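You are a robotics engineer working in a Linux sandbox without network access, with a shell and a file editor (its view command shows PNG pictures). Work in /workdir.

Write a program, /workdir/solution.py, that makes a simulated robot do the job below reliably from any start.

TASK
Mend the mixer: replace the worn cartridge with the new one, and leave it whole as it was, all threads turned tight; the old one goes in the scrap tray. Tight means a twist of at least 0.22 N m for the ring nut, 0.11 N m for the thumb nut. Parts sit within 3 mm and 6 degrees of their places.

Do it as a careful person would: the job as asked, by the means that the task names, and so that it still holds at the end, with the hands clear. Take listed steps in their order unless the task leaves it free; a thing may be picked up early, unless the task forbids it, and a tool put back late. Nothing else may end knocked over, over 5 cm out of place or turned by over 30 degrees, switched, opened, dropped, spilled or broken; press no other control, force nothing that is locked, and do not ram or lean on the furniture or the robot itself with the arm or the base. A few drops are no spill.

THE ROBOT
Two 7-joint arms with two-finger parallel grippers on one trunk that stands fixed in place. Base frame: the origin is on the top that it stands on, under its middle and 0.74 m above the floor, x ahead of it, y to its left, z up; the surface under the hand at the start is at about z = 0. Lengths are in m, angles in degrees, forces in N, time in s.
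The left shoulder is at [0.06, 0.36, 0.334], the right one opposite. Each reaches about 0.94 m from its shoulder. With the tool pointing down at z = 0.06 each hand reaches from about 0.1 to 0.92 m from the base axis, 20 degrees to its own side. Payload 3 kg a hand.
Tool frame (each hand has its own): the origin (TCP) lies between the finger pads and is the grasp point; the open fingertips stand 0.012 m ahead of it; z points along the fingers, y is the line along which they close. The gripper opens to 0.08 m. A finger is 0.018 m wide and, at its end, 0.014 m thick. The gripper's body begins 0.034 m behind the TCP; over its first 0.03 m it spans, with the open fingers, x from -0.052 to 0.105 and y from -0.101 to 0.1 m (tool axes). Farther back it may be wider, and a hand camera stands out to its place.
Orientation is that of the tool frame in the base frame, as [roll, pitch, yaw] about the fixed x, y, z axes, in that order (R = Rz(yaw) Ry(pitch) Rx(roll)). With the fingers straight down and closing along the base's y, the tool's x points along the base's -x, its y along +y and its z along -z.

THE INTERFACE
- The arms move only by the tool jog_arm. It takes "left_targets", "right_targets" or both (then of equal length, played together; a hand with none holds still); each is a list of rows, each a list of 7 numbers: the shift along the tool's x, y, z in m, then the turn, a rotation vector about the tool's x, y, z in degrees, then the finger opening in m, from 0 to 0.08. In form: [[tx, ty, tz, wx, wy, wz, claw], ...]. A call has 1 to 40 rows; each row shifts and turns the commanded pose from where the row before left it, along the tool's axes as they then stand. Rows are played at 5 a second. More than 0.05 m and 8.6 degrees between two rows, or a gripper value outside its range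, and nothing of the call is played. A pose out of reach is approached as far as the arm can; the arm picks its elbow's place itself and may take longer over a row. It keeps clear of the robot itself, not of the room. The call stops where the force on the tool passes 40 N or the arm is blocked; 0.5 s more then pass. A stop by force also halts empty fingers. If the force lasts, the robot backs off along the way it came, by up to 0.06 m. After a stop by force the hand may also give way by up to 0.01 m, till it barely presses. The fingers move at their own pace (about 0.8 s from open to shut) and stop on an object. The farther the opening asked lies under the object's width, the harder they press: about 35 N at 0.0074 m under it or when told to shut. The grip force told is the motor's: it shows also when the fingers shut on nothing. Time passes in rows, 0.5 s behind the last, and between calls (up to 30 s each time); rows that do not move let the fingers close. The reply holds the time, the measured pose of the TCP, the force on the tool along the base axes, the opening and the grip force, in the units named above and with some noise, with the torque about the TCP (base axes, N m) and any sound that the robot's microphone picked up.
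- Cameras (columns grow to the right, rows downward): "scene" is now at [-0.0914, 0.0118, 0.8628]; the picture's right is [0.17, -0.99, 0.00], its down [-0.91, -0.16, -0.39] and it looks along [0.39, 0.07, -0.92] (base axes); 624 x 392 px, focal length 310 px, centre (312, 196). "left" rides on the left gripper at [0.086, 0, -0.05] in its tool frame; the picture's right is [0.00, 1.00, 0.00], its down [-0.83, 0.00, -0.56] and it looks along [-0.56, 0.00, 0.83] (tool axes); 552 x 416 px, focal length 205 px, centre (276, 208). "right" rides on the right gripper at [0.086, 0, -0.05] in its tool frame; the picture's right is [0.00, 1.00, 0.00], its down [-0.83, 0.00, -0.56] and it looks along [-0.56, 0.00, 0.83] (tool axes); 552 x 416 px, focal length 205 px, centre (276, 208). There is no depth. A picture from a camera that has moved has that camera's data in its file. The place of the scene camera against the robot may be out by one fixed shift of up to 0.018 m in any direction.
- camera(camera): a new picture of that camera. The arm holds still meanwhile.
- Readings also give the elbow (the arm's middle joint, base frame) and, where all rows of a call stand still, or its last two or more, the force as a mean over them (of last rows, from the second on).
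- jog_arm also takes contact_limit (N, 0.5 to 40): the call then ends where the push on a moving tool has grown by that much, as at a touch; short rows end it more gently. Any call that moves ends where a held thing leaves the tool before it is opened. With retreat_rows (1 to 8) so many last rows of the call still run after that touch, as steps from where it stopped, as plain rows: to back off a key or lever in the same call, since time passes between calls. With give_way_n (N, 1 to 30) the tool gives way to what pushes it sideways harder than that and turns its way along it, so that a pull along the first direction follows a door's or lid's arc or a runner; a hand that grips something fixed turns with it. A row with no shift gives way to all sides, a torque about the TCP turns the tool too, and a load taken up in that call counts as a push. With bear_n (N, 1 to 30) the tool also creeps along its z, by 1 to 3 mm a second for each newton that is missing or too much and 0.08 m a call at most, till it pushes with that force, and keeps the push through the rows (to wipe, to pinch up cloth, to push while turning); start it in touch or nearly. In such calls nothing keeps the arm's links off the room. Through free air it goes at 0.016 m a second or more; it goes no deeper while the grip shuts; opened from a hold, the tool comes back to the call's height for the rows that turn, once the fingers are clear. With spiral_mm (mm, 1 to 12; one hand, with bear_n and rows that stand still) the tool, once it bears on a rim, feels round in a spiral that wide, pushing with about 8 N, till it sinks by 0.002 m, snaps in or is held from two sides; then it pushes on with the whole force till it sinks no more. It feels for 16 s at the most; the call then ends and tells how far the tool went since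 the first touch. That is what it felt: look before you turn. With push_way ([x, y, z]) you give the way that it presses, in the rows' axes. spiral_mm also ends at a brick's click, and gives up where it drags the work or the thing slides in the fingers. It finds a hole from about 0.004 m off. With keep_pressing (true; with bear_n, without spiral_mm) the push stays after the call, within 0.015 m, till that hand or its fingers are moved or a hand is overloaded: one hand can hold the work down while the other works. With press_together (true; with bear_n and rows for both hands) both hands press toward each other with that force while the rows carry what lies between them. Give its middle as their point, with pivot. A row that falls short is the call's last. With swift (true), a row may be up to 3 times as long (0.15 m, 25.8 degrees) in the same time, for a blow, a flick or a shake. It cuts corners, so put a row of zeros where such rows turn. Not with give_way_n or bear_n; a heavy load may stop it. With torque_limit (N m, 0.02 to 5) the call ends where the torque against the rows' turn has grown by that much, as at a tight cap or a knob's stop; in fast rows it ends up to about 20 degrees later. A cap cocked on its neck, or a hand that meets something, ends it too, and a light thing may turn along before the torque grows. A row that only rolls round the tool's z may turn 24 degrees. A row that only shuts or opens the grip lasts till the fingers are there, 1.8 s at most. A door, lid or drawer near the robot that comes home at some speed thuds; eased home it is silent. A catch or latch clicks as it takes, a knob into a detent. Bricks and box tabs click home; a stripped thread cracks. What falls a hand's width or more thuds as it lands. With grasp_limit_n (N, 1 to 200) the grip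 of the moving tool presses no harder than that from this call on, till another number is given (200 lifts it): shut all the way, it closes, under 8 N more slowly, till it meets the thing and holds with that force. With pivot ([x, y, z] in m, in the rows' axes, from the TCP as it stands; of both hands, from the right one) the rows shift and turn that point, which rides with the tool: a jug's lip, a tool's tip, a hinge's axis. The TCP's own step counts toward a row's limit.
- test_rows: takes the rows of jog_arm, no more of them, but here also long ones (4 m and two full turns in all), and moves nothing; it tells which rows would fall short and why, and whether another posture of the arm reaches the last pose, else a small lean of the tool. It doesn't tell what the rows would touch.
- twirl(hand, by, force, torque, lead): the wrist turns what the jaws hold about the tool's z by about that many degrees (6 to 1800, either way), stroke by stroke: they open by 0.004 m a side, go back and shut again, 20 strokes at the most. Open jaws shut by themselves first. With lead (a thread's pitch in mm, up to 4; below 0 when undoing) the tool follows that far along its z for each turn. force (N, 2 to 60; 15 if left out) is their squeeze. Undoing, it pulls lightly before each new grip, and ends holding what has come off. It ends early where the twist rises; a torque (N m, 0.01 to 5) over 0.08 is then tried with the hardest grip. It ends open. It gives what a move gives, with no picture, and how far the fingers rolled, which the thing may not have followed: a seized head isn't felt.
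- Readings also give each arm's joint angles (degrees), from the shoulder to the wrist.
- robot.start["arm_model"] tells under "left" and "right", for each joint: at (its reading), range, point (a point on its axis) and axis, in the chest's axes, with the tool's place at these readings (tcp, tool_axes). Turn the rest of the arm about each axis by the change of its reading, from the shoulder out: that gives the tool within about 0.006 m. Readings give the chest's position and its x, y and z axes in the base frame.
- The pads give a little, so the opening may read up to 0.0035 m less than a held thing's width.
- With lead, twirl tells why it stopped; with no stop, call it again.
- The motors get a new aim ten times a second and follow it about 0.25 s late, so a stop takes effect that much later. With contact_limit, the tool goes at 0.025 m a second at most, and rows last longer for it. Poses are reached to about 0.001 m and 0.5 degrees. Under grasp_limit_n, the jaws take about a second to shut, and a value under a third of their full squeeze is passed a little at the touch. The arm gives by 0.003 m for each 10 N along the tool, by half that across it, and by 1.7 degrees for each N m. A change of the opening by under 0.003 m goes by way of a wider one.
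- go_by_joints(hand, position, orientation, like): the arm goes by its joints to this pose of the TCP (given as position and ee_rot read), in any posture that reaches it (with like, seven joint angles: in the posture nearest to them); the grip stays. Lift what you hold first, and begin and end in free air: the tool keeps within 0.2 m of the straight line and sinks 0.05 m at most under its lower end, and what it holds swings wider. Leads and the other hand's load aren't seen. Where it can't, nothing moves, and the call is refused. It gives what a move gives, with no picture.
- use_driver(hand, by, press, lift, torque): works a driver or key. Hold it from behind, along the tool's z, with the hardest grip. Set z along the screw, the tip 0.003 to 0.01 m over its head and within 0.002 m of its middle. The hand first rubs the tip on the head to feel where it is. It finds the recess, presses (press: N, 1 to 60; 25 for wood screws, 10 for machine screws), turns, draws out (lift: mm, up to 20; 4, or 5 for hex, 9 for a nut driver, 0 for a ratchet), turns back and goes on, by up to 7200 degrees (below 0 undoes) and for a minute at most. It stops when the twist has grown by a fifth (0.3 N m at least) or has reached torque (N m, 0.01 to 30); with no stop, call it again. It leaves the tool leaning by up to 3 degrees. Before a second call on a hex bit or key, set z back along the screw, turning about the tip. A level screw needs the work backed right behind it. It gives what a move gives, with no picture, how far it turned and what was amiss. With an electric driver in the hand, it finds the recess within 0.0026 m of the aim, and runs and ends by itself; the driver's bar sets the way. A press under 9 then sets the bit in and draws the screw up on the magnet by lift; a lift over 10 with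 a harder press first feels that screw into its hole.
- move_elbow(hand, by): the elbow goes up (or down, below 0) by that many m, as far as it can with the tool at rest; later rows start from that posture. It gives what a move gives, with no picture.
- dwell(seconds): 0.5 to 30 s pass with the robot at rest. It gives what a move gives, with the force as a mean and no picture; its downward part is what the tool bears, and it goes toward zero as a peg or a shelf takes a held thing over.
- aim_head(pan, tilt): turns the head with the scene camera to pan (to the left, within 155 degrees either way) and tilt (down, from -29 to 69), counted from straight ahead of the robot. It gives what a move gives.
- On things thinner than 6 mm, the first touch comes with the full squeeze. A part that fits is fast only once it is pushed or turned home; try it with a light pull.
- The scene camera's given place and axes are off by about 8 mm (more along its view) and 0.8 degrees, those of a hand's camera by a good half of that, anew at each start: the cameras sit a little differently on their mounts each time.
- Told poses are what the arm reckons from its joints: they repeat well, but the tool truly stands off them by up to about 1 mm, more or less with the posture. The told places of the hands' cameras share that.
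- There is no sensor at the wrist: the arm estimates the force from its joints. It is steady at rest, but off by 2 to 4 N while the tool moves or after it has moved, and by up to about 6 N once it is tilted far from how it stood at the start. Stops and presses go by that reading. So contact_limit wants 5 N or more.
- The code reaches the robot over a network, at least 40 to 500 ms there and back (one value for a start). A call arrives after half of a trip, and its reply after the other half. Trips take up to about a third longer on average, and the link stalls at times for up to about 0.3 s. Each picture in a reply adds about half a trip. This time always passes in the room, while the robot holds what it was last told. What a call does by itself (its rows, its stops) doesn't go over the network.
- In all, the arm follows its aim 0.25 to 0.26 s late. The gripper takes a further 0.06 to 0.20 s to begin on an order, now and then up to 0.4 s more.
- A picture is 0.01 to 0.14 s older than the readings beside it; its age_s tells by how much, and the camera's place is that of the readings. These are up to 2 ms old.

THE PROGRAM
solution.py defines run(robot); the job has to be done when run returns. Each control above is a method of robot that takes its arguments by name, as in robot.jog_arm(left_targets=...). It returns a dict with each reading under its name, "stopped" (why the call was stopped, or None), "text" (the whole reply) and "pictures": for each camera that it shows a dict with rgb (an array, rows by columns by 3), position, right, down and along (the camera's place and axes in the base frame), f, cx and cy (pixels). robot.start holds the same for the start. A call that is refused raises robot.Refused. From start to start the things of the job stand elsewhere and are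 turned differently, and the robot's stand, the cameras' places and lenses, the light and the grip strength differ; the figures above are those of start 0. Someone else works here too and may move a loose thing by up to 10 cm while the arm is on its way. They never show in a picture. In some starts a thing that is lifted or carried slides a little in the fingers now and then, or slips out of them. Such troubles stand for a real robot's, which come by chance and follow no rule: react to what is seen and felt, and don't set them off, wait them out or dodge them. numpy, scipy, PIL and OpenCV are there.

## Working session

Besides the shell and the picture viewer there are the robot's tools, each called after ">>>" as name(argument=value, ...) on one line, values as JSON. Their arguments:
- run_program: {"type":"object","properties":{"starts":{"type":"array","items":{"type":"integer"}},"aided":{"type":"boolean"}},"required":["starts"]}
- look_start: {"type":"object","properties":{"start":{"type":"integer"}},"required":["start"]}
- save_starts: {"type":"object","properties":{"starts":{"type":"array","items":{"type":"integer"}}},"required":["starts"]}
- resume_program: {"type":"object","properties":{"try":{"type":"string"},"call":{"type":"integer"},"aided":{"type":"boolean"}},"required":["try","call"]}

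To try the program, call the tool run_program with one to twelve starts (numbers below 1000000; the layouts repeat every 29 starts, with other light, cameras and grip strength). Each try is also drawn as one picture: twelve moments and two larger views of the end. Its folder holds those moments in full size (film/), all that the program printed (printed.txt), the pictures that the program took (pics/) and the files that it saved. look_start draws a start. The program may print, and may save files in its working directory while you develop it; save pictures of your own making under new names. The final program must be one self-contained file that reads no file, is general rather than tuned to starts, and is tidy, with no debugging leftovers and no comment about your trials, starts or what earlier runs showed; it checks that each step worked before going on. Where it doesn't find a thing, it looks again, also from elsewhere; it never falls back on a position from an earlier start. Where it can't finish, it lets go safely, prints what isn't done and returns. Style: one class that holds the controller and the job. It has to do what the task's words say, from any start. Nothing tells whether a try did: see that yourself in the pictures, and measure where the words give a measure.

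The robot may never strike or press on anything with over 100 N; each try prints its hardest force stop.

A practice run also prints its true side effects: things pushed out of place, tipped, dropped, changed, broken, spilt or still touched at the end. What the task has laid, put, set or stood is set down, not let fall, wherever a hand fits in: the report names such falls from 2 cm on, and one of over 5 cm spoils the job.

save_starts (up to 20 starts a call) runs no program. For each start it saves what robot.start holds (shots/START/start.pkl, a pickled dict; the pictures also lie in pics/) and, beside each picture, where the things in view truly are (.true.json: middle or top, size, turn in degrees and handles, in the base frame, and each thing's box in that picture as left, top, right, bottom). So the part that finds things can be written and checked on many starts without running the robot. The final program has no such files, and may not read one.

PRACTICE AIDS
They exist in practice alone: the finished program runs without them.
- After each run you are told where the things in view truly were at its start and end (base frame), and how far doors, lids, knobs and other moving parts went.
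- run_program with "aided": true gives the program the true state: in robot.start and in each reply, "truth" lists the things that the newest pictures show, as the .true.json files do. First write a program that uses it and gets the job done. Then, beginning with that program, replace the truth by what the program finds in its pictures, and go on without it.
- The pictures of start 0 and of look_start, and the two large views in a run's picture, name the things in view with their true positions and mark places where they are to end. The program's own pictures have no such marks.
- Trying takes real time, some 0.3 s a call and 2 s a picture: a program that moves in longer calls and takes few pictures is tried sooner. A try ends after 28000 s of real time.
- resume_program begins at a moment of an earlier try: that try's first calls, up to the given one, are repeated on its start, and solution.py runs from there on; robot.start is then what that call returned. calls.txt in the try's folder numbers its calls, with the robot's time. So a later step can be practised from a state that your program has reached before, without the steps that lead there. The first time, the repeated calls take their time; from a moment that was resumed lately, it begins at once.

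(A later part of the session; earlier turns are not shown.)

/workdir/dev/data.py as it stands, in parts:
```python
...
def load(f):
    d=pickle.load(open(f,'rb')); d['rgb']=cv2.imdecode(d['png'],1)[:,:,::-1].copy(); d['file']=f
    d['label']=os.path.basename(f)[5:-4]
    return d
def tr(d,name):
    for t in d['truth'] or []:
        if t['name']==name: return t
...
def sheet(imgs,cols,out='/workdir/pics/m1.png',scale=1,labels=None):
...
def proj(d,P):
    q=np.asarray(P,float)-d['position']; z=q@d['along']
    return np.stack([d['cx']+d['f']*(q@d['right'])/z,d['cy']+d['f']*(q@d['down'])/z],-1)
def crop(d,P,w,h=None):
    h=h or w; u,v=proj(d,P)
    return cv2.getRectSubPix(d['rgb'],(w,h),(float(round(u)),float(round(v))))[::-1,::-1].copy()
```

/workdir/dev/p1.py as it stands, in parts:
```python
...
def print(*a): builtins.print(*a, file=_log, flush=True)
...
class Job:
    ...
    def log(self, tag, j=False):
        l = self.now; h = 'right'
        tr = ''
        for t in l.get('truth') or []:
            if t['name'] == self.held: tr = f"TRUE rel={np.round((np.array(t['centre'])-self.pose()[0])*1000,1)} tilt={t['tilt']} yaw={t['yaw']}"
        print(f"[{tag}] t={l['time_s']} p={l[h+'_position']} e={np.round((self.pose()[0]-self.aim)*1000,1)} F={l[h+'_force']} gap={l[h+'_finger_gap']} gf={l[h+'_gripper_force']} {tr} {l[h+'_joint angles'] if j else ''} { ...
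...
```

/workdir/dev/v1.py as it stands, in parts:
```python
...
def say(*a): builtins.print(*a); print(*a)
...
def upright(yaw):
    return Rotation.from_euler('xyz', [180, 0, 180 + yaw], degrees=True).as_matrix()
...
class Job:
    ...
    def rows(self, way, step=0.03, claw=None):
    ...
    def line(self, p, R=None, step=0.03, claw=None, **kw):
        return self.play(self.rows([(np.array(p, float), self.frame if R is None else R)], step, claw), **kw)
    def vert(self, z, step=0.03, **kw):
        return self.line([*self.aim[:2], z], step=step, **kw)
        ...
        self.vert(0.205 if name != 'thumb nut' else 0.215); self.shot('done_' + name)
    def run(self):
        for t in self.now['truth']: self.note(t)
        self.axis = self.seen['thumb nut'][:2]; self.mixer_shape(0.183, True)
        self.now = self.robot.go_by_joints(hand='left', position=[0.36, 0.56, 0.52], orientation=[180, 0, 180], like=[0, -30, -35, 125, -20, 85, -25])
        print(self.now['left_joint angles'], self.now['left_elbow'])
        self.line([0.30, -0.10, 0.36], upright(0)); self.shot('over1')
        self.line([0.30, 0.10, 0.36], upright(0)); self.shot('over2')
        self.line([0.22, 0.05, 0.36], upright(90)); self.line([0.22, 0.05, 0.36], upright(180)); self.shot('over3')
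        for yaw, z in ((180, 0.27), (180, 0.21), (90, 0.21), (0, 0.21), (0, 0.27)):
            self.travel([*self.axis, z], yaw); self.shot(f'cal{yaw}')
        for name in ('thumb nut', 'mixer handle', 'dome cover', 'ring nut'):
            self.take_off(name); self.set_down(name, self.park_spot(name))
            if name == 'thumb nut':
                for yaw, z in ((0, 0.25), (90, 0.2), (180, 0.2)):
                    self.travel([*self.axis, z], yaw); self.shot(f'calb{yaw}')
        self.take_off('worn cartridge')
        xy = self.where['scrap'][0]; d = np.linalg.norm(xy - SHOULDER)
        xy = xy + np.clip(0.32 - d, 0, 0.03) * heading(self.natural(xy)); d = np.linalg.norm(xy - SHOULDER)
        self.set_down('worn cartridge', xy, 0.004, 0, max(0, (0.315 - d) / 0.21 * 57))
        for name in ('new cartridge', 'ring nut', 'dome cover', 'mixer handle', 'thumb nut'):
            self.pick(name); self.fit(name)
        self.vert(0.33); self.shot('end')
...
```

View /workdir/pics/m1.png

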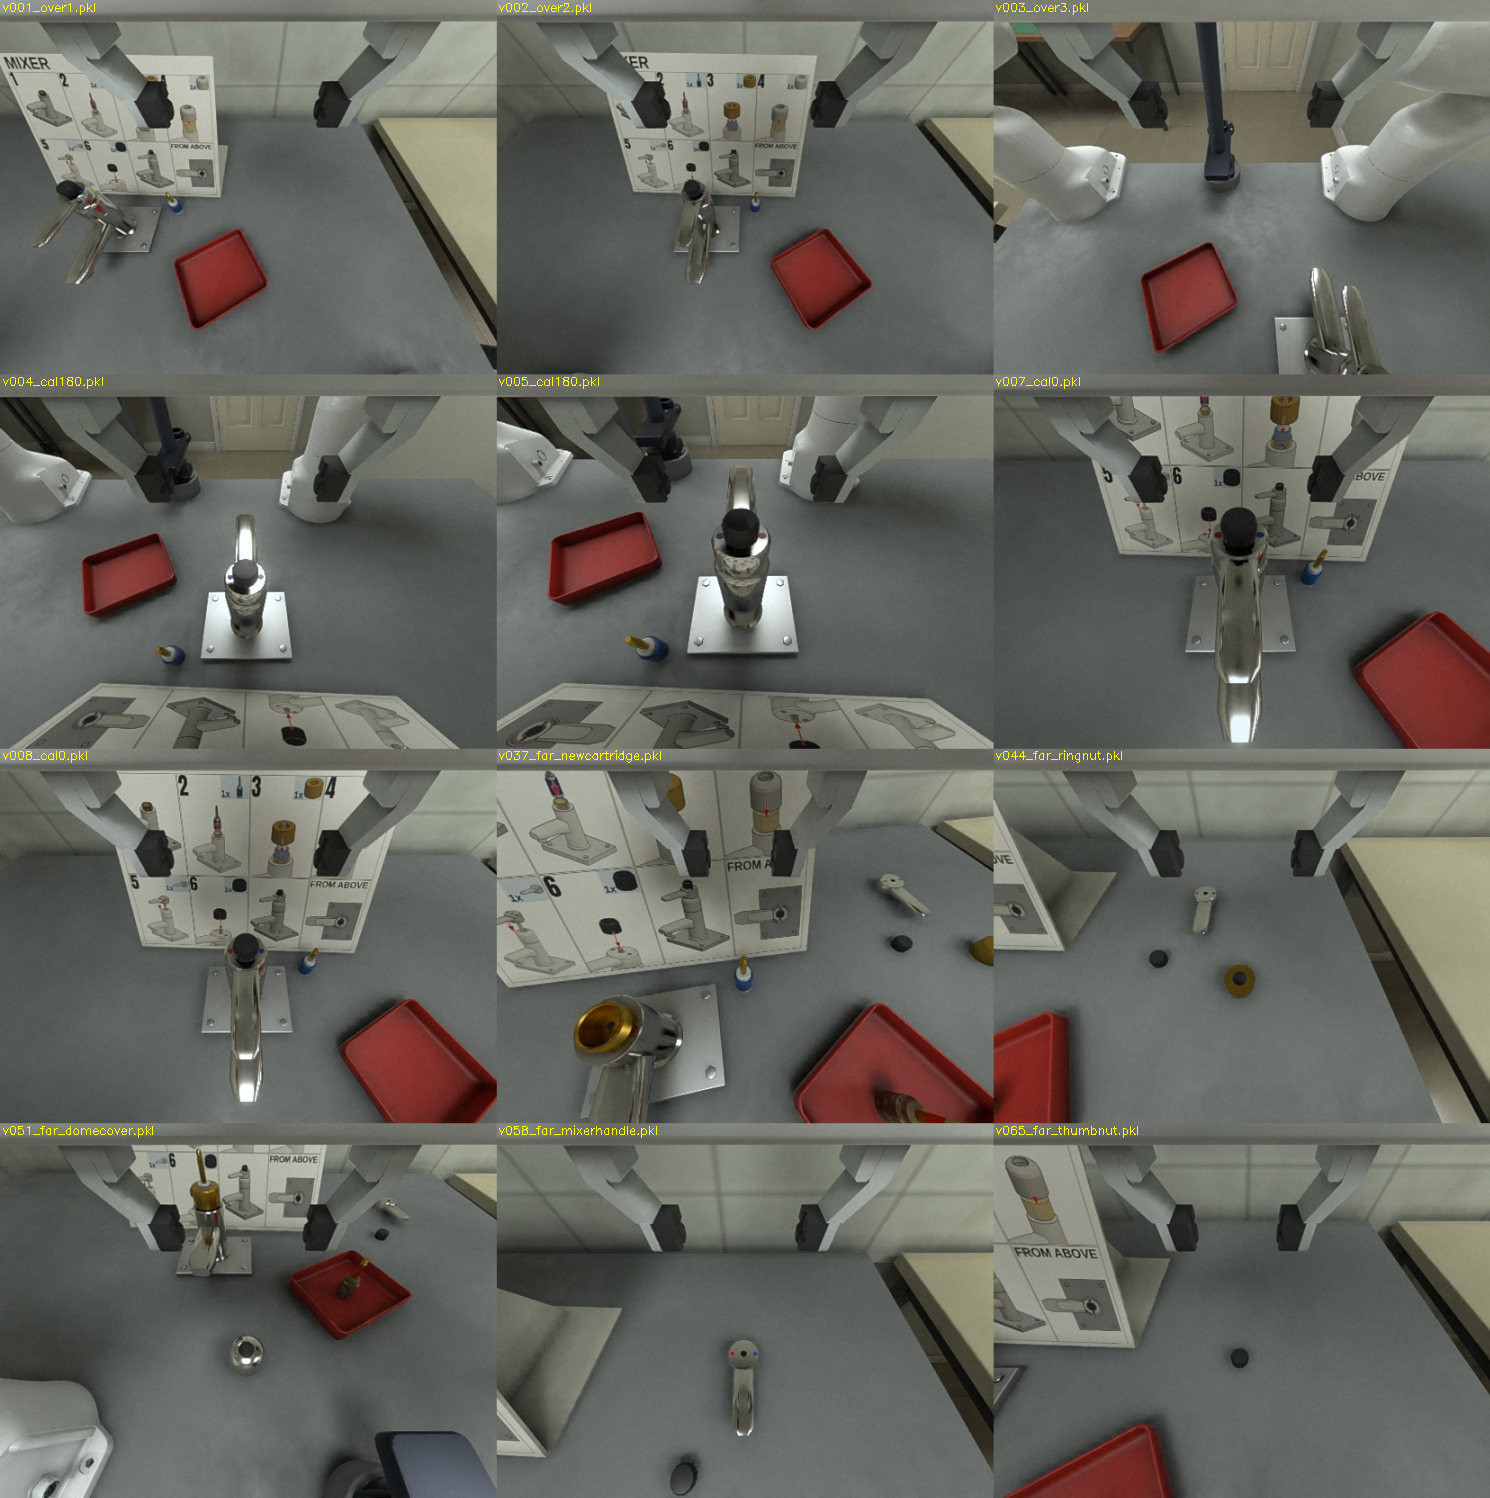

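```bash
cd /workdir && python3 - <<'E'
import sys; sys.path.insert(0,'dev')
from data import *
runs=sorted(glob.glob('/workdir/runs/02[34]_*'))
ims=[]
for nm,key in (('thumb nut','thumbnut'),('mixer handle','mixerhandle'),('dome cover','domecover'),('ring nut','ringnut'),('new cartridge','newcartridge')):
  for pre,w in (('near',110),):
    n=0
    for r in runs:
        f=glob.glob(f'{r}/v*_{pre}_{key}.pkl')
        if not f: continue
        d=load(f[0]); t=tr(d,nm)
        c=np.array(t['centre']); 
        if 'handle' in nm: c[0]+=0.025
        ims.append(crop(d,c,w)); n+=1
        if n==20: break
sheet(ims,10,scale=1.35)
E
```

```text
(no output)
```

View /workdir/pics/m1.png

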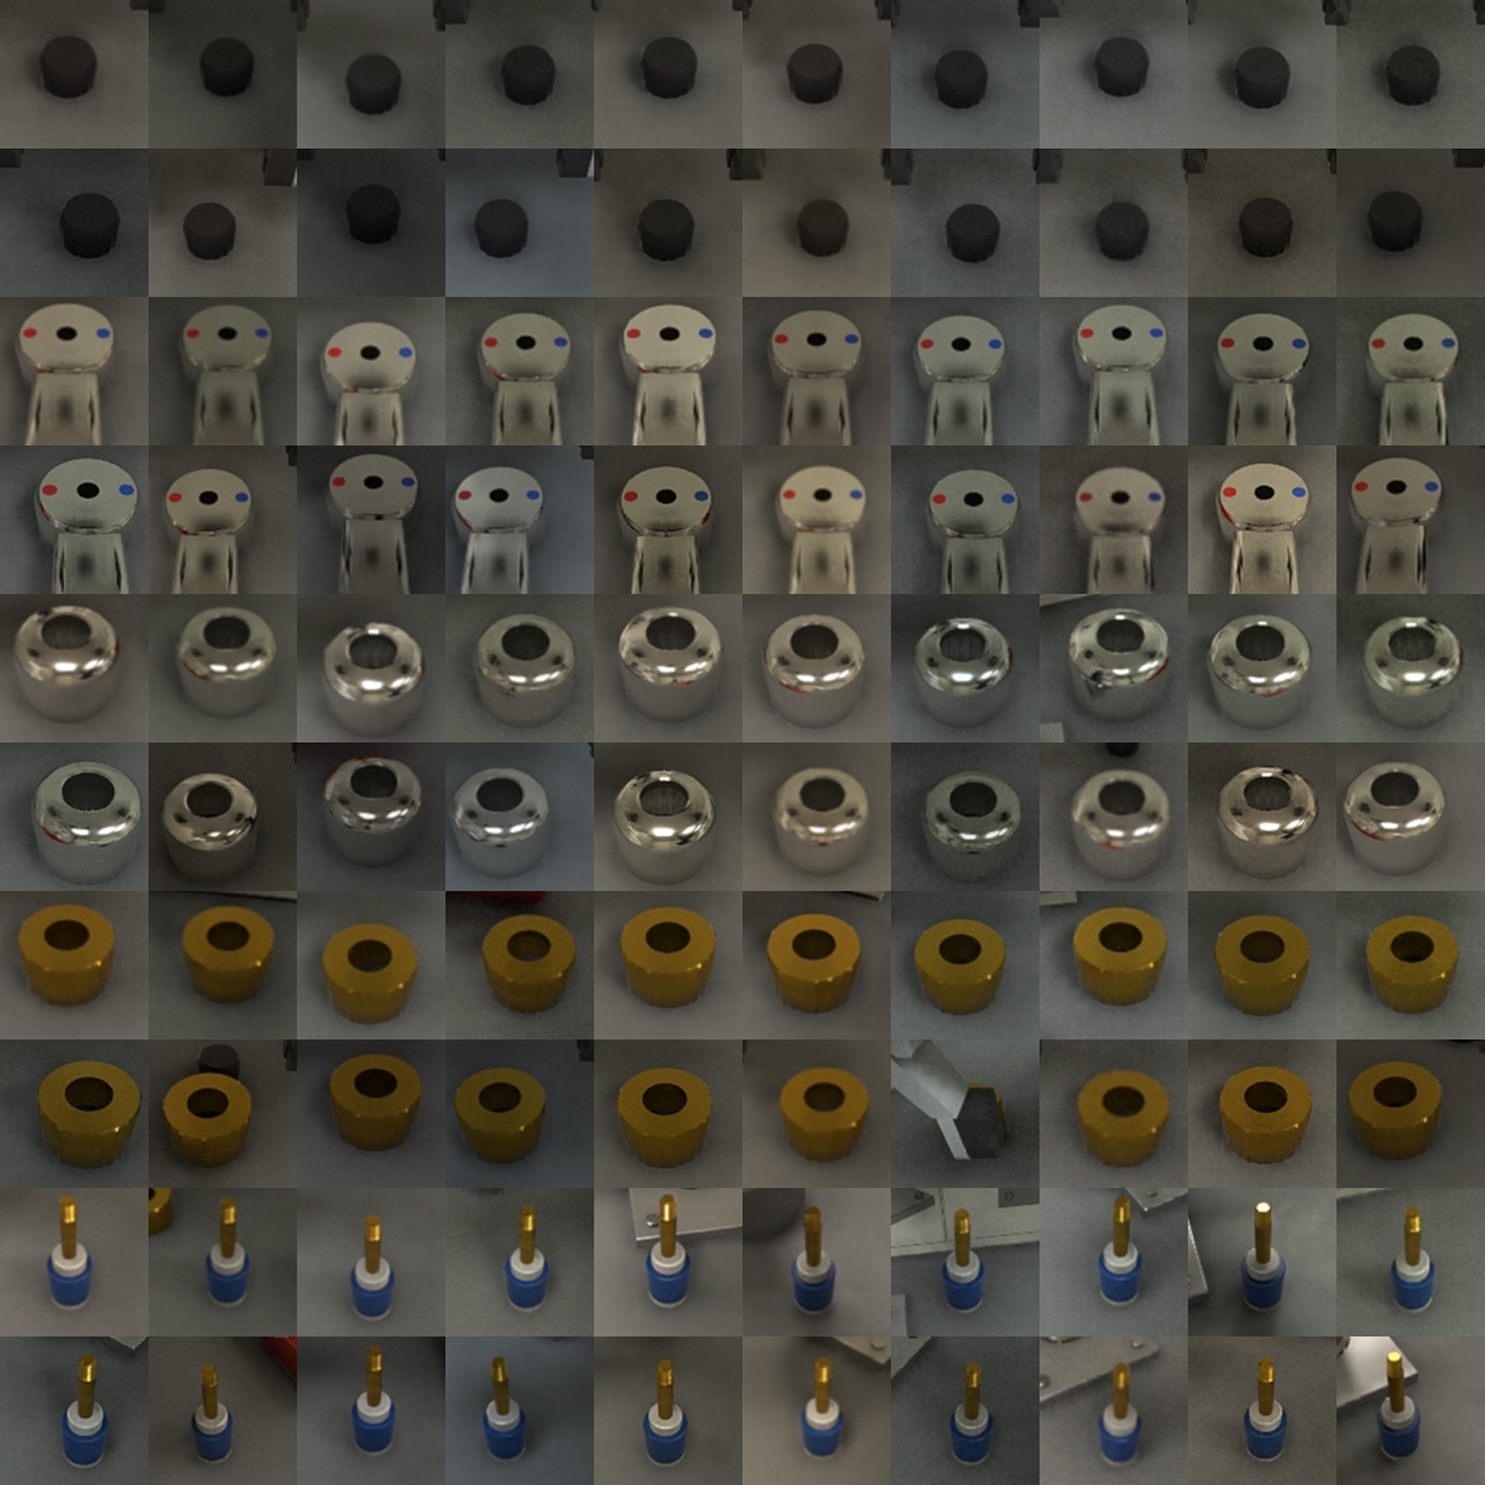

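```bash
cd /workdir && python3 - <<'E'
import sys; sys.path.insert(0,'dev')
from data import *
runs=sorted(glob.glob('/workdir/runs/02[34]_*'))
ims=[]
print([load(glob.glob(f'{r}/v001*')[0])['f'] for r in runs])
for r in runs[:11]:
    ax=None
    for n in (2,4,5,6,7,8,14,15,16,17):
        d=load(glob.glob(f'{r}/v{n:03d}*')[0])
        if ax is None: ax=np.array(tr(d,'dome cover')['centre'][:2]+[0.168])
        ims.append(crop(d,ax,100))
sheet(ims,10,scale=1.45)
E
```

```text
[205.1, 205.1, 205.1, 205.1, 205.1, 205.1, 205.1, 205.1, 205.1, 205.1, 205.1, 205.1, 205.1, 205.1, 205.1, 205.1, 205.1, 205.1, 205.1, 205.1, 205.1, 205.1, 205.1, 205.1]
```

View /workdir/pics/m1.png

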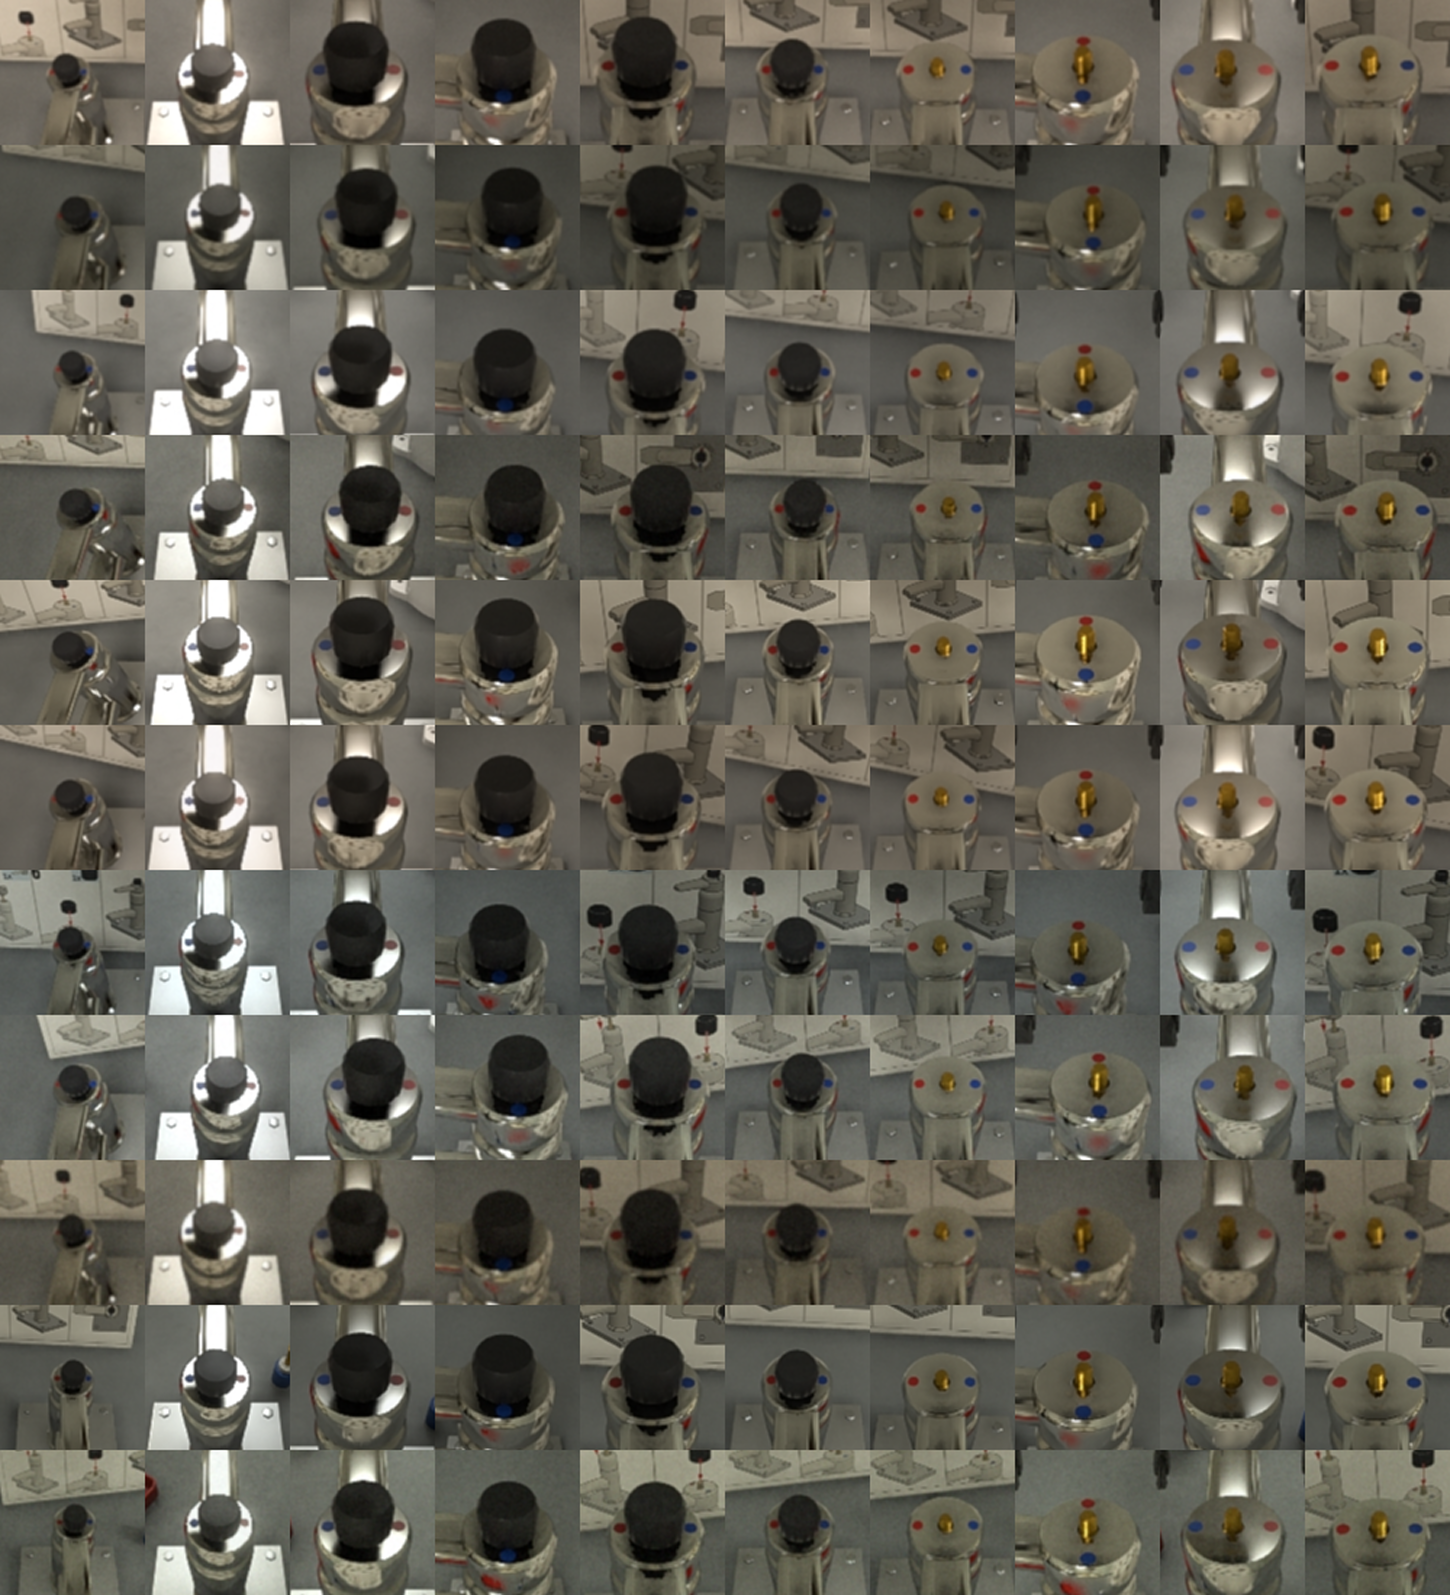

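```bash
cd /workdir && cat > dev/cal0.py <<'E'
import sys; sys.path.insert(0,'/workdir/dev')
from data import *
from scipy.optimize import least_squares
from scipy.spatial.transform import Rotation as Ro
def tool(d):
    return np.array(d['read']['right_position']),Ro.from_euler('xyz',d['read']['right_ee_rot'],degrees=True).as_matrix()
def corrected(d,m):
    A=np.array([d['right'],d['down'],d['along']]).T
    e=dict(d); e['position']=d['position']+A@m[:3]; B=A@Ro.from_rotvec(m[3:6]).as_matrix()
    e['right'],e['down'],e['along']=B.T
    if len(m)>6: e['f']=d['f']*(1+m[6])
    return e
def dots(d,P):
    im=np.log(cv2.GaussianBlur(d['rgb'].astype(np.float32),(0,0),0.7)+8)
    c=proj(d,P); dist=np.linalg.norm(P-d['position']); s=d['f']/dist
    out=[]
    for ch,sg in ((0,1),(2,-1)):
        m=im[...,ch]-(im[...,1]+im[...,2-ch])/2 if ch==0 else im[...,2]-im[...,0]
        k=cv2.GaussianBlur(m,(0,0),0.0013*s)-cv2.GaussianBlur(m,(0,0),0.004*s)
        e=proj(d,P+[0,sg*0.0155,0]); w=int(0.009*s)+2; x,y=int(e[0]),int(e[1])
        sub=k[y-w:y+w,x-w:x+w]; j,i=np.unravel_index(sub.argmax(),sub.shape); x,y=x-w+i,y-w+j
        w=int(0.004*s)+2; sub=m[y-w:y+w+1,x-w:x+w+1]; b=np.median(np.r_[sub[0],sub[-1],sub[:,0],sub[:,-1]])
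        W=np.clip((sub-b)/(sub.max()-b)-0.3,0,0.4); J,I=np.mgrid[y-w:y+w+1,x-w:x+w+1]
        out.append([(W*I).sum()/W.sum(),(W*J).sum()/W.sum()])
    return np.array(out)
if __name__=='__main__':
  ref={}
  for r in sorted(glob.glob('/workdir/runs/02[234]_*')):
    obs=[]; ax=None
    for k in ('calb0','calb90','calb180','on_mixerhandle','grip_mixerhandle','left_mixerhandle','far_mixerhandle','near_mixerhandle'):
        f=glob.glob(f'{r}/v*_{k}.pkl')
        if not f: continue
        d=load(f[0]); t=tr(d,'mixer handle')
        if t is None: continue
        on=t['centre'][2]>0.1
        a=np.radians(t['yaw']+90); P=np.array([t['centre'][0]+0.033*np.cos(a),t['centre'][1]+0.033*np.sin(a),0.165 if on else 0.022])
        if on and ax is None: ax=P
        if not on and k!='left_mixerhandle' and np.linalg.norm(P-P2)>0.003: continue
        if not on: P2=P
        obs.append((d,on,dots(d,P)))
    def res(x,sep=False):
        o=[]
        for d,on,uv in obs:
            e=corrected(d,x[:7]); c=x[7:11] if on else x[11:15]
            u=x[15]*np.array([-np.sin(c[3]),np.cos(c[3]),0])
            o.append((proj(e,np.array([c[:3]+u,c[:3]-u]))-uv).ravel())
        if sep: return o
        return np.r_[np.concatenate(o),x[3:6]/0.01*0.2,x[:3]/0.005*0.1,(x[9]-0.165)/0.001*0.2,(x[13]-0.022)/0.001*0.2,x[6]/0.02*0.2]
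    x0=np.r_[np.zeros(7),ax,0,P2,0,0.0155]
    s=least_squares(res,x0,loss='soft_l1',f_scale=0.5,x_scale=0.01); x=s.x
    ref[r]=x[:7]
    print(r[-11:],'t',np.round(x[:3]*1000,1),'r',np.round(np.degrees(x[3:6]),2),'f %.3f'%x[6],'ax',np.round((x[7:10]-ax)*1000,2),'yaw %.1f'%np.degrees(x[10]),'pk',np.round((x[11:14]-P2)*1000,1),'dot %.2f'%(x[15]*1000),'rms %.2f'%np.sqrt(np.mean(np.concatenate(res(x,True))**2)))
  pickle.dump(ref,open('/workdir/dev/ref.pkl','wb'))
E
python3 dev/cal0.py
```

```text
/022_start1 t [-2.5 -5.1 -8.7] r [-1.28  0.12  0.13] f -0.016 ax [ 0.37  0.43 -0.04] yaw -0.4 pk [-0.1 -0.1  0. ] dot 15.23 rms 0.48
022_start25 t [-1.9 -3.6 -0.3] r [-0.39  0.25  0.13] f -0.028 ax [ 1.1   0.04 -0.15] yaw 0.1 pk [ 0.7 -0.5  0.1] dot 15.27 rms 0.55
/022_start3 t [ 0.5 -2.5 -0.1] r [-1.06  0.54  0.48] f 0.014 ax [ 0.75 -0.69 -0.39] yaw -0.1 pk [ 0.4 -1.   0.3] dot 14.82 rms 3.39
/022_start8 t [-3.9 -9.  -1.1] r [-1.44  1.01  0.5 ] f 0.031 ax [ 0.28  0.63 -0.67] yaw -0.9 pk [0.  0.6 0.7] dot 15.51 rms 4.47
023_start10 t [-3.3 -5.1  6.9] r [-0.92  0.22 -0.17] f -0.021 ax [ 1.1   0.25 -0.14] yaw 0.3 pk [0.1 0.4 0.4] dot 15.18 rms 0.61
023_start11 t [ 0.7 -4.9  0.5] r [-0.39  0.51  0.48] f -0.010 ax [ 0.58 -0.27  0.03] yaw 0.2 pk [ 0.6 -0.5 -0.1] dot 14.99 rms 3.81
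023_start12 t [-0.4  2.   3.2] r [-0.45  0.05  0.07] f -0.015 ax [-1.1  -0.96  0.08] yaw 0.2 pk [-0.9  0.1 -0.1] dot 15.14 rms 0.34
023_start13 t [ 2.7 -1.   1.6] r [0.02 0.35 0.31] f -0.019 ax [-0.02 -0.35 -0.14] yaw 0.1 pk [-0.6  0.4  0.1] dot 14.99 rms 3.43
/023_start2 t [-0.6 -5.9  5.1] r [-0.72  0.39  0.16] f -0.025 ax [-0.79 -0.28  0.03] yaw -0.2 pk [-0.9 -0.3  0.2] dot 15.22 rms 0.60
023_start20 t [-1.2 -4.7  3.7] r [-1.6  -0.08 -0.01] f -0.049 ax [ 0.68 -0.76 -0.06] yaw 0.0 pk [ 0.8 -1.   0.2] dot 15.52 rms 0.30
023_start28 t [-2.7 -1.  -2. ] r [-0.23  0.24  0.16] f -0.015 ax [-1.25 -0.47 -0.11] yaw 0.1 pk [-0.5 -0.1  0.2] dot 15.12 rms 0.42
/023_start4 t [ 3.3 -4.5  0.4] r [-0.48  0.3   0.11] f -0.014 ax [0.58 0.92 0.04] yaw -0.1 pk [ 1.9  0.6 -0. ] dot 15.13 rms 3.43
/023_start5 t [-1.7 -2.6  1.3] r [-0.44  0.22  0.22] f -0.038 ax [-0.47 -0.84  0.14] yaw -0.1 pk [-0.5 -0.3  0. ] dot 15.33 rms 0.55
/023_start6 t [-1.2 -0.5  5.2] r [-0.09  0.28 -0.18] f -0.038 ax [-0.81 -0.17 -0.13] yaw -0.1 pk [-0.8 -0.5  0.3] dot 15.27 rms 0.42
/023_start7 t [-0.1  0.   2.3] r [0.11 0.45 0.34] f -0.027 ax [-0.35 -0.22 -0.08] yaw -0.2 pk [ 0.1 -0.6 -0. ] dot 15.23 rms 0.48
/023_start9 t [ 4.6 -1.6 12.2] r [-1.37  0.27  0.18] f -0.033 ax [-0.12 -0.94 -0.07] yaw -0.3 pk [-0.5 -0.7  0.3] dot 15.39 rms 0.35
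024_start14 t [-6.9  1.8 -5.4] r [-0.3   0.12  0.02] f -0.004 ax [ 0.78 -0.28 -0.29] yaw 0.1 pk [ 0.8 -0.3  0.3] dot 14.89 rms 6.10
024_start15 t [ 2.5 -7.4 -1.9] r [-0.83  0.2   0.04] f -0.005 ax [-0.69  1.23  0.1 ] yaw 0.2 pk [-0.4  1.8  0.1] dot 15.10 rms 3.39
024_start16 t [-9.6 -7.1 -9. ] r [-2.58  0.22 -0.07] f -0.020 ax [-0.94 -0.17 -0.4 ] yaw 1.6 pk [-1.   0.3  0.6] dot 16.09 rms 6.04
024_start17 t [-0.7 -0.1  3.1] r [-1.11 -0.1  -0.08] f -0.029 ax [-0.42 -0.    0.05] yaw 0.6 pk [0.5 0.2 0. ] dot 15.43 rms 0.33
024_start18 t [ -3.7 -29.2  47.3] r [-17.87   0.96   0.86] f -0.481 ax [ 6.95 -6.78  0.03] yaw -2.0 pk [ 7.1 -6.3  0.3] dot 20.87 rms 4.77
024_start19 t [ 3.2  2.7 -0.6] r [-0.35  0.47  0.34] f -0.017 ax [0.26 0.63 0.07] yaw -0.2 pk [ 0.9  0.2 -0.1] dot 15.20 rms 0.33
024_start21 t [2.4 2.4 0.4] r [-0.1   0.39  0.07] f -0.018 ax [ 0.46 -0.26 -0.01] yaw 0.3 pk [0.7 0.2 0.2] dot 15.10 rms 3.29
024_start22 t [ 1.5 -0.7  1.8] r [-0.52  0.16  0.07] f -0.033 ax [ 0.3   0.14 -0.16] yaw -0.1 pk [0.4 0.8 0.4] dot 15.06 rms 3.52
024_start23 t [ 1.8  0.8 -0.6] r [-0.71  0.55  0.33] f -0.006 ax [ 0.25 -0.67 -0.63] yaw 0.4 pk [-0.8 -0.8  0.4] dot 14.81 rms 4.28
024_start24 t [-6.5 -2.   2.1] r [-0.35 -0.07  0.26] f -0.005 ax [ 0.55 -0.18 -0.19] yaw -0.6 pk [ 0.4 -0.3  0.2] dot 14.83 rms 6.60
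024_start26 t [-2.4 -4.6  4.6] r [-0.75  0.52  0.21] f -0.001 ax [ 0.69  0.4  -0.02] yaw 0.0 pk [1.  0.5 0.1] dot 15.07 rms 0.57
024_start27 t [-1.7 -1.7  6.8] r [-0.95  0.04  0.24] f -0.017 ax [ 0.32 -0.85  0.16] yaw -0.3 pk [ 0.5 -0.7 -0.1] dot 15.22 rms 0.41
```

```bash
cd /workdir && python3 - <<'E'
import sys; sys.path.insert(0,'dev')
from cal0 import *
ref=pickle.load(open('dev/ref.pkl','rb'))
r='/workdir/runs/023_start10'
ims=[];lab=[]
for nm,key in (('thumb nut','thumbnut'),('mixer handle','mixerhandle'),('dome cover','domecover'),('ring nut','ringnut'),('new cartridge','newcartridge'),('worn cartridge','worncartridge')):
    for pre in (('near','up','over','in','done') if 'worn' not in nm else ('on','grip','off','down','left')):
        d=corrected(load(glob.glob(f'{r}/v*_{pre}_{key}.pkl')[0]),ref[r]); t=tr(d,nm) or tr(d,'dome cover')
        c=np.array(t['centre'])
        if 'handle' in nm: c[0]+=0.015
        ims.append(crop(d,c,150,130)); lab.append(pre+' '+key)
sheet(ims,5,scale=2,labels=lab)
E
```

```text
(no output)
```

View /workdir/pics/m1.png

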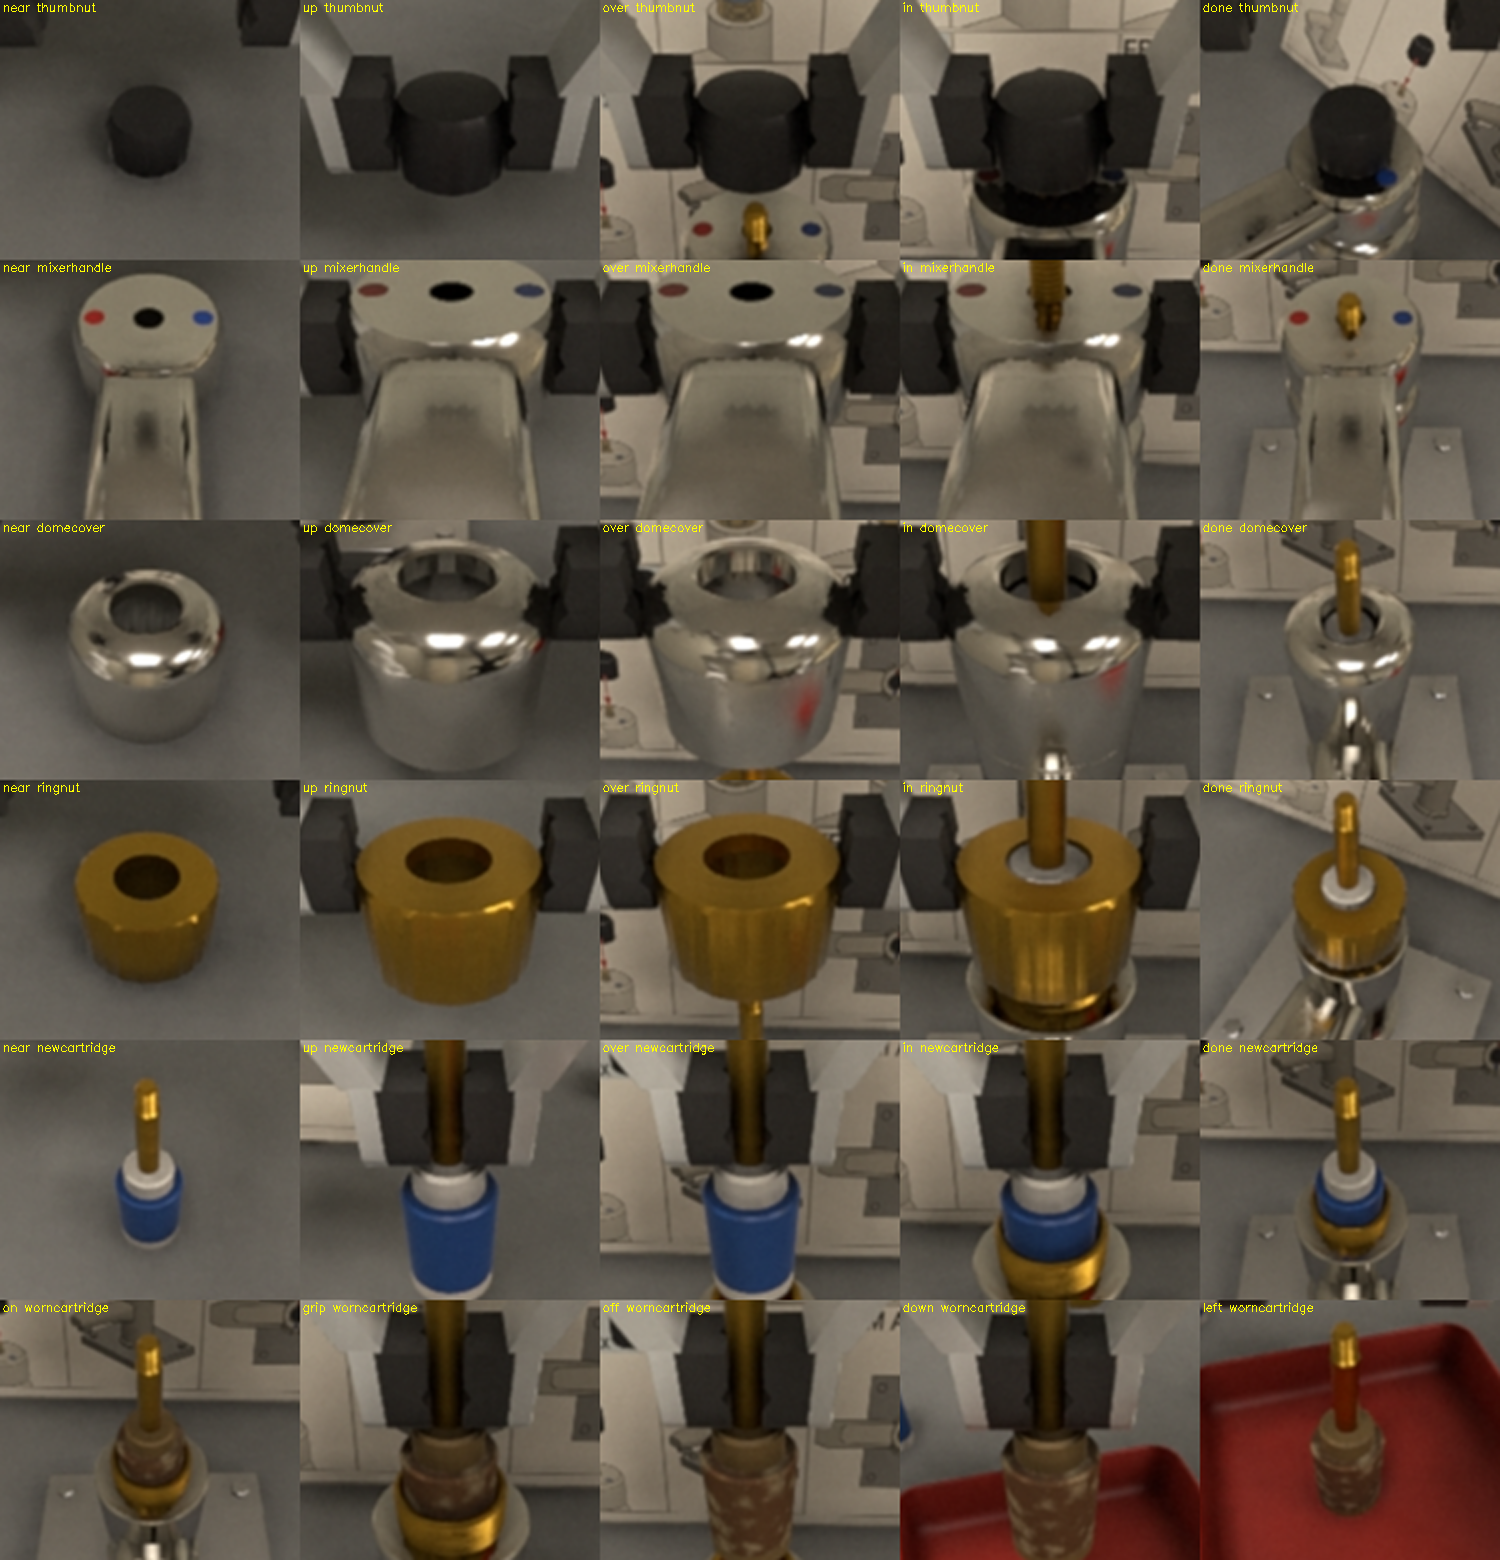

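```bash
cd /workdir && python3 - <<'E'
s=open('dev/v1.py').read()
i=s.index("    def run(self):")
s=s[:i]+'''    def run(self):
        self.now = self.robot.go_by_joints(hand='left', position=[0.36, 0.56, 0.52], orientation=[180, 0, 180], like=[0, -30, -35, 125, -20, 85, -25])
        xy = np.array([0.52, -0.33])
        for j in self.robot.start['arm_model']['right']['joints'] if 'joints' in self.robot.start['arm_model']['right'] else [self.robot.start['arm_model']['right']]: print(j)
        self.line([*xy, 0.3], upright(0), claw=0.03)
        for yaw, ths in ((0, (0, -20, -30, -45, 30, 45, 55, 65, 75, 90)), (90, (0, 45, 65, 75, 90)), (180, (0, 45, 65))):
            self.line([*xy, 0.16], upright(yaw))
            for th in ths:
                R = upright(yaw) @ Rotation.from_euler('y', th, degrees=True).as_matrix()
                r = self.robot.test_rows(right_targets=[[float(v) for v in r] for r in self.rows([(np.r_[xy, 0.14], R), (np.r_[xy, 0.02], R)], 0.05)])
                if th in (0, 65): print({k: v for k, v in r.items() if k not in ('truth',)})
                self.line([*xy, 0.14], R); self.vert(0.1)
                self.vert(0.005, 0.004, contact_limit=9); say(yaw, th, self.now['right_position'], self.now['right_joint angles'], self.now['right_ft_torque'], bool(self.now['stopped']))
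                self.vert(0.14)
            self.line([*xy, 0.16], upright(yaw))
        r = self.robot.test_rows(right_targets=[[float(v) for v in r] for r in self.rows([(np.r_[0.25, -0.3, 0.14], upright(180))], 0.05)])
        print({k: v for k, v in r.items() if k not in ('truth',)})
def run(robot):
    Job(robot).run()
'''
open('solution.py','w').write(s)
E
```

```text
(no output)
```

>>> run_program(starts=[13], aided=true)

```text
start 13: the program ran to its end; ended at 185 s after 99 calls; force stops 0; side effects: none; picture: runs/026_start13/film.png
truly, at the start (base frame, m): new cartridge middle [0.197, 0.091, 0.04], turned -84.0 degrees; dome cover middle [0.322, 0.23, 0.123], turned -90.0 degrees; mixer handle middle [0.289, 0.23, 0.156], turned -90.0 degrees; thumb nut middle [0.322, 0.23, 0.174], turned -90.0 degrees; scrap top [0.352, -0.011, 0.004], turned 167.0 degrees; leaflet middle [0.562, 0.349, 0.133], turned -93.0 degrees; scrap tray middle [0.352, -0.011, 0.014], turned 167.0 degrees
truly, at the end (base frame, m): new cartridge middle [0.197, 0.091, 0.04], turned -84.0 degrees; dome cover middle [0.322, 0.23, 0.123], turned -90.0 degrees; mixer handle middle [0.289, 0.23, 0.156], turned -90.0 degrees; thumb nut middle [0.322, 0.23, 0.174], turned -90.0 degrees; scrap top [0.352, -0.011, 0.004], turned 167.0 degrees; scrap tray middle [0.352, -0.011, 0.014], turned 167.0 degrees
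0 0 [0.5199, -0.3303, 0.0126] [13.9, 27.1, -7.2, 141.4, 15.8, 12.2, -8.0] [-0.31, -0.35, -0.22] True
0 -20 [0.5187, -0.3307, 0.015] [7.0, 30.4, -2.4, 150.7, 1.3, -20.9, 4.1] [0.0, 0.1, -0.17] True
0 -30 [0.5198, -0.3304, 0.0458] [13.0, 29.0, -8.2, 154.9, -1.0, -32.9, 8.0] [-0.27, -0.09, -0.33] False
0 -45 [0.5237, -0.3298, 0.18] [47.8, 8.3, -42.6, 164.4, -0.1, -32.5, 7.8] [-0.25, 0.19, -0.26] False
0 30 [0.6437, -0.3292, 0.2434] [157.3, -24.4, -142.6, 103.3, 142.8, -32.7, -143.9] [-0.38, -0.22, -0.27] False
0 45 [0.6187, -0.3298, 0.284] [161.5, -15.8, -151.1, 105.2, 158.6, -33.2, -157.2] [-0.07, -0.16, -0.15] False
0 55 [0.5628, -0.3293, 0.3128] [134.0, -5.2, -124.9, 115.5, 164.4, -32.8, -160.9] [0.18, -0.09, -0.25] False
0 65 [0.5119, -0.3296, 0.3272] [37.6, -7.2, -27.8, 124.7, 164.9, -32.8, -160.1] [0.01, -0.31, -0.33] False
0 75 [0.439, -0.3291, 0.3281] [21.3, -19.3, -8.9, 137.8, 162.8, -32.9, -155.5] [-0.1, -0.12, -0.43] False
0 90 [0.3671, -0.3294, 0.3158] [18.1, -32.1, -2.4, 150.8, 162.5, -33.0, -151.6] [-0.29, -0.07, -0.26] False
90 0 [0.3308, -0.3276, 0.1271] [-29.5, -19.9, 55.9, 169.6, 160.7, 5.8, -206.4] [-0.18, -0.09, -0.23] False
90 45 [0.3367, -0.2551, 0.1556] [-36.8, -14.1, 92.8, 162.6, 125.2, -18.7, -142.5] [-0.03, 0.01, 0.01] False
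90 65 [0.3296, -0.2237, 0.1853] [-22.3, -9.9, 79.6, 156.4, 134.5, -28.5, -153.1] [-0.1, -0.09, -0.29] False
90 75 [0.3235, -0.2139, 0.2] [-17.3, -9.9, 75.0, 153.5, 139.9, -32.6, -158.8] [0.04, -0.29, -0.34] False
90 90 [0.3039, -0.2206, 0.2277] [-12.4, -23.5, 64.2, 152.3, 163.7, -32.8, -186.9] [0.01, -0.18, -0.22] False
180 0 [0.3104, -0.3603, 0.1491] [-21.2, -25.7, 52.0, 173.3, 150.2, -1.9, -195.1] [-0.15, -0.15, -0.29] False
180 45 [0.329, -0.2738, 0.1519] [-33.3, -19.3, 88.6, 165.0, 131.0, -13.8, -151.7] [-0.01, -0.08, -0.18] False
180 65 [0.3222, -0.2452, 0.1752] [-31.7, -15.1, 87.7, 157.8, 140.8, -25.4, -162.3] [-0.27, -0.04, -0.19] False
```

```bash
cd /workdir && grep -v "^[0-9]" runs/026_start13/log.txt | cut -c1-1200
```

```text
{'at': [35.65, 0.18, 4.73, 112.74, -0.02, 67.1, 40.42], 'range': [[-164.0, 164.0], [-99.0, 99.0], [-164.0, 164.0], [6.0, 174.0], [-164.0, 164.0], [-33.0, 179.0], [-209.0, 119.0]], 'point': [[0.06, -0.36, 0.0], [0.06, -0.36, 0.0], [0.0608, -0.3594, 0.316], [0.1237, -0.306, 0.3158], [0.4175, -0.056, 0.2422], [0.4175, -0.056, 0.2422], [0.4845, 0.001, 0.1351]], 'axis': [[0.0, 0.0, 1.0], [-0.5828, 0.8126, 0.0], [0.0026, 0.0018, 1.0], [-0.6479, 0.7617, 0.0003], [0.7015, 0.5968, -0.3895], [-0.648, 0.7617, -0.0001], [-0.0003, -0.0003, -1.0]], 'slides': [False, False, False, False, False, False, False], 'tcp': [0.4845, 0.001, 0.0351], 'tool_axes': [[-1.0, 0.0006, 0.0003], [0.0006, 1.0, -0.0003], [-0.0003, -0.0003, -1.0]]}
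{'stopped': None, 'text': 'every row is in reach', 'every row is in reach': '', 'pictures': {}}
{'stopped': None, 'text': 'right hand would fall short: row 1, 2, 5 (row 1: joint 5, 6 at its end (1 is at the shoulder); short by 0.001 m and 5.0 degrees; another posture of the arm reaches the last pose)', 'right hand would fall short': 'row 1, 2, 5 (row 1: joint 5, 6 at its end (1 is at the shoulder); short by 0.001 m and 5.0 degrees; another posture of the arm reaches the last pose)', 'pictures': {}}
{'stopped': None, 'text': 'every row is in reach', 'every row is in reach': '', 'pictures': {}}
{'stopped': None, 'text': 'right hand would fall short: row 1, 2, 3 (row 1: joint 5, 6 at its end (1 is at the shoulder); short by 0.001 m and 6.0 degrees; another posture of the arm reaches the last pose)', 'right hand would fall short': 'row 1, 2, 3 (row 1: joint 5, 6 at its end (1 is at the shoulder); short by 0.001 m and 6.0 degrees; another posture of the arm reaches the last pose)', 'pictures': {}}
{'stopped': None, 'text': "right hand would fall short: row 4 (row 4: the arm would meet the robot's body; short by 0.036 m and 0.0 degrees; another posture of the arm reaches the last pose)", 'right hand would fall short': "row 4 (row 4: the arm would meet the robot's body; short by 0.036 m and 0.0 degrees; another posture of the arm reaches the last pose)", 'pictures': {}}
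{'stopped': None, 'text': 'right hand would fall short: row 1, 2, 3 (row 1: joint 5, 6, 7 at its end (1 is at the shoulder); short by 0.002 m and 3.0 degrees; another posture of the arm reaches the last pose)', 'right hand would fall short': 'row 1, 2, 3 (row 1: joint 5, 6, 7 at its end (1 is at the shoulder); short by 0.002 m and 3.0 degrees; another posture of the arm reaches the last pose)', 'pictures': {}}
{'stopped': None, 'text': 'right hand would fall short: row 6 (row 6: joint 5, 6 at its end (1 is at the shoulder); short by 0.032 m and 0.0 degrees; another posture of the arm reaches the last pose)', 'right hand would fall short': 'row 6 (row 6: joint 5, 6 at its end (1 is at the shoulder); short by 0.032 m and 0.0 degrees; another posture of the arm reaches the last pose)', 'pictures': {}}
```

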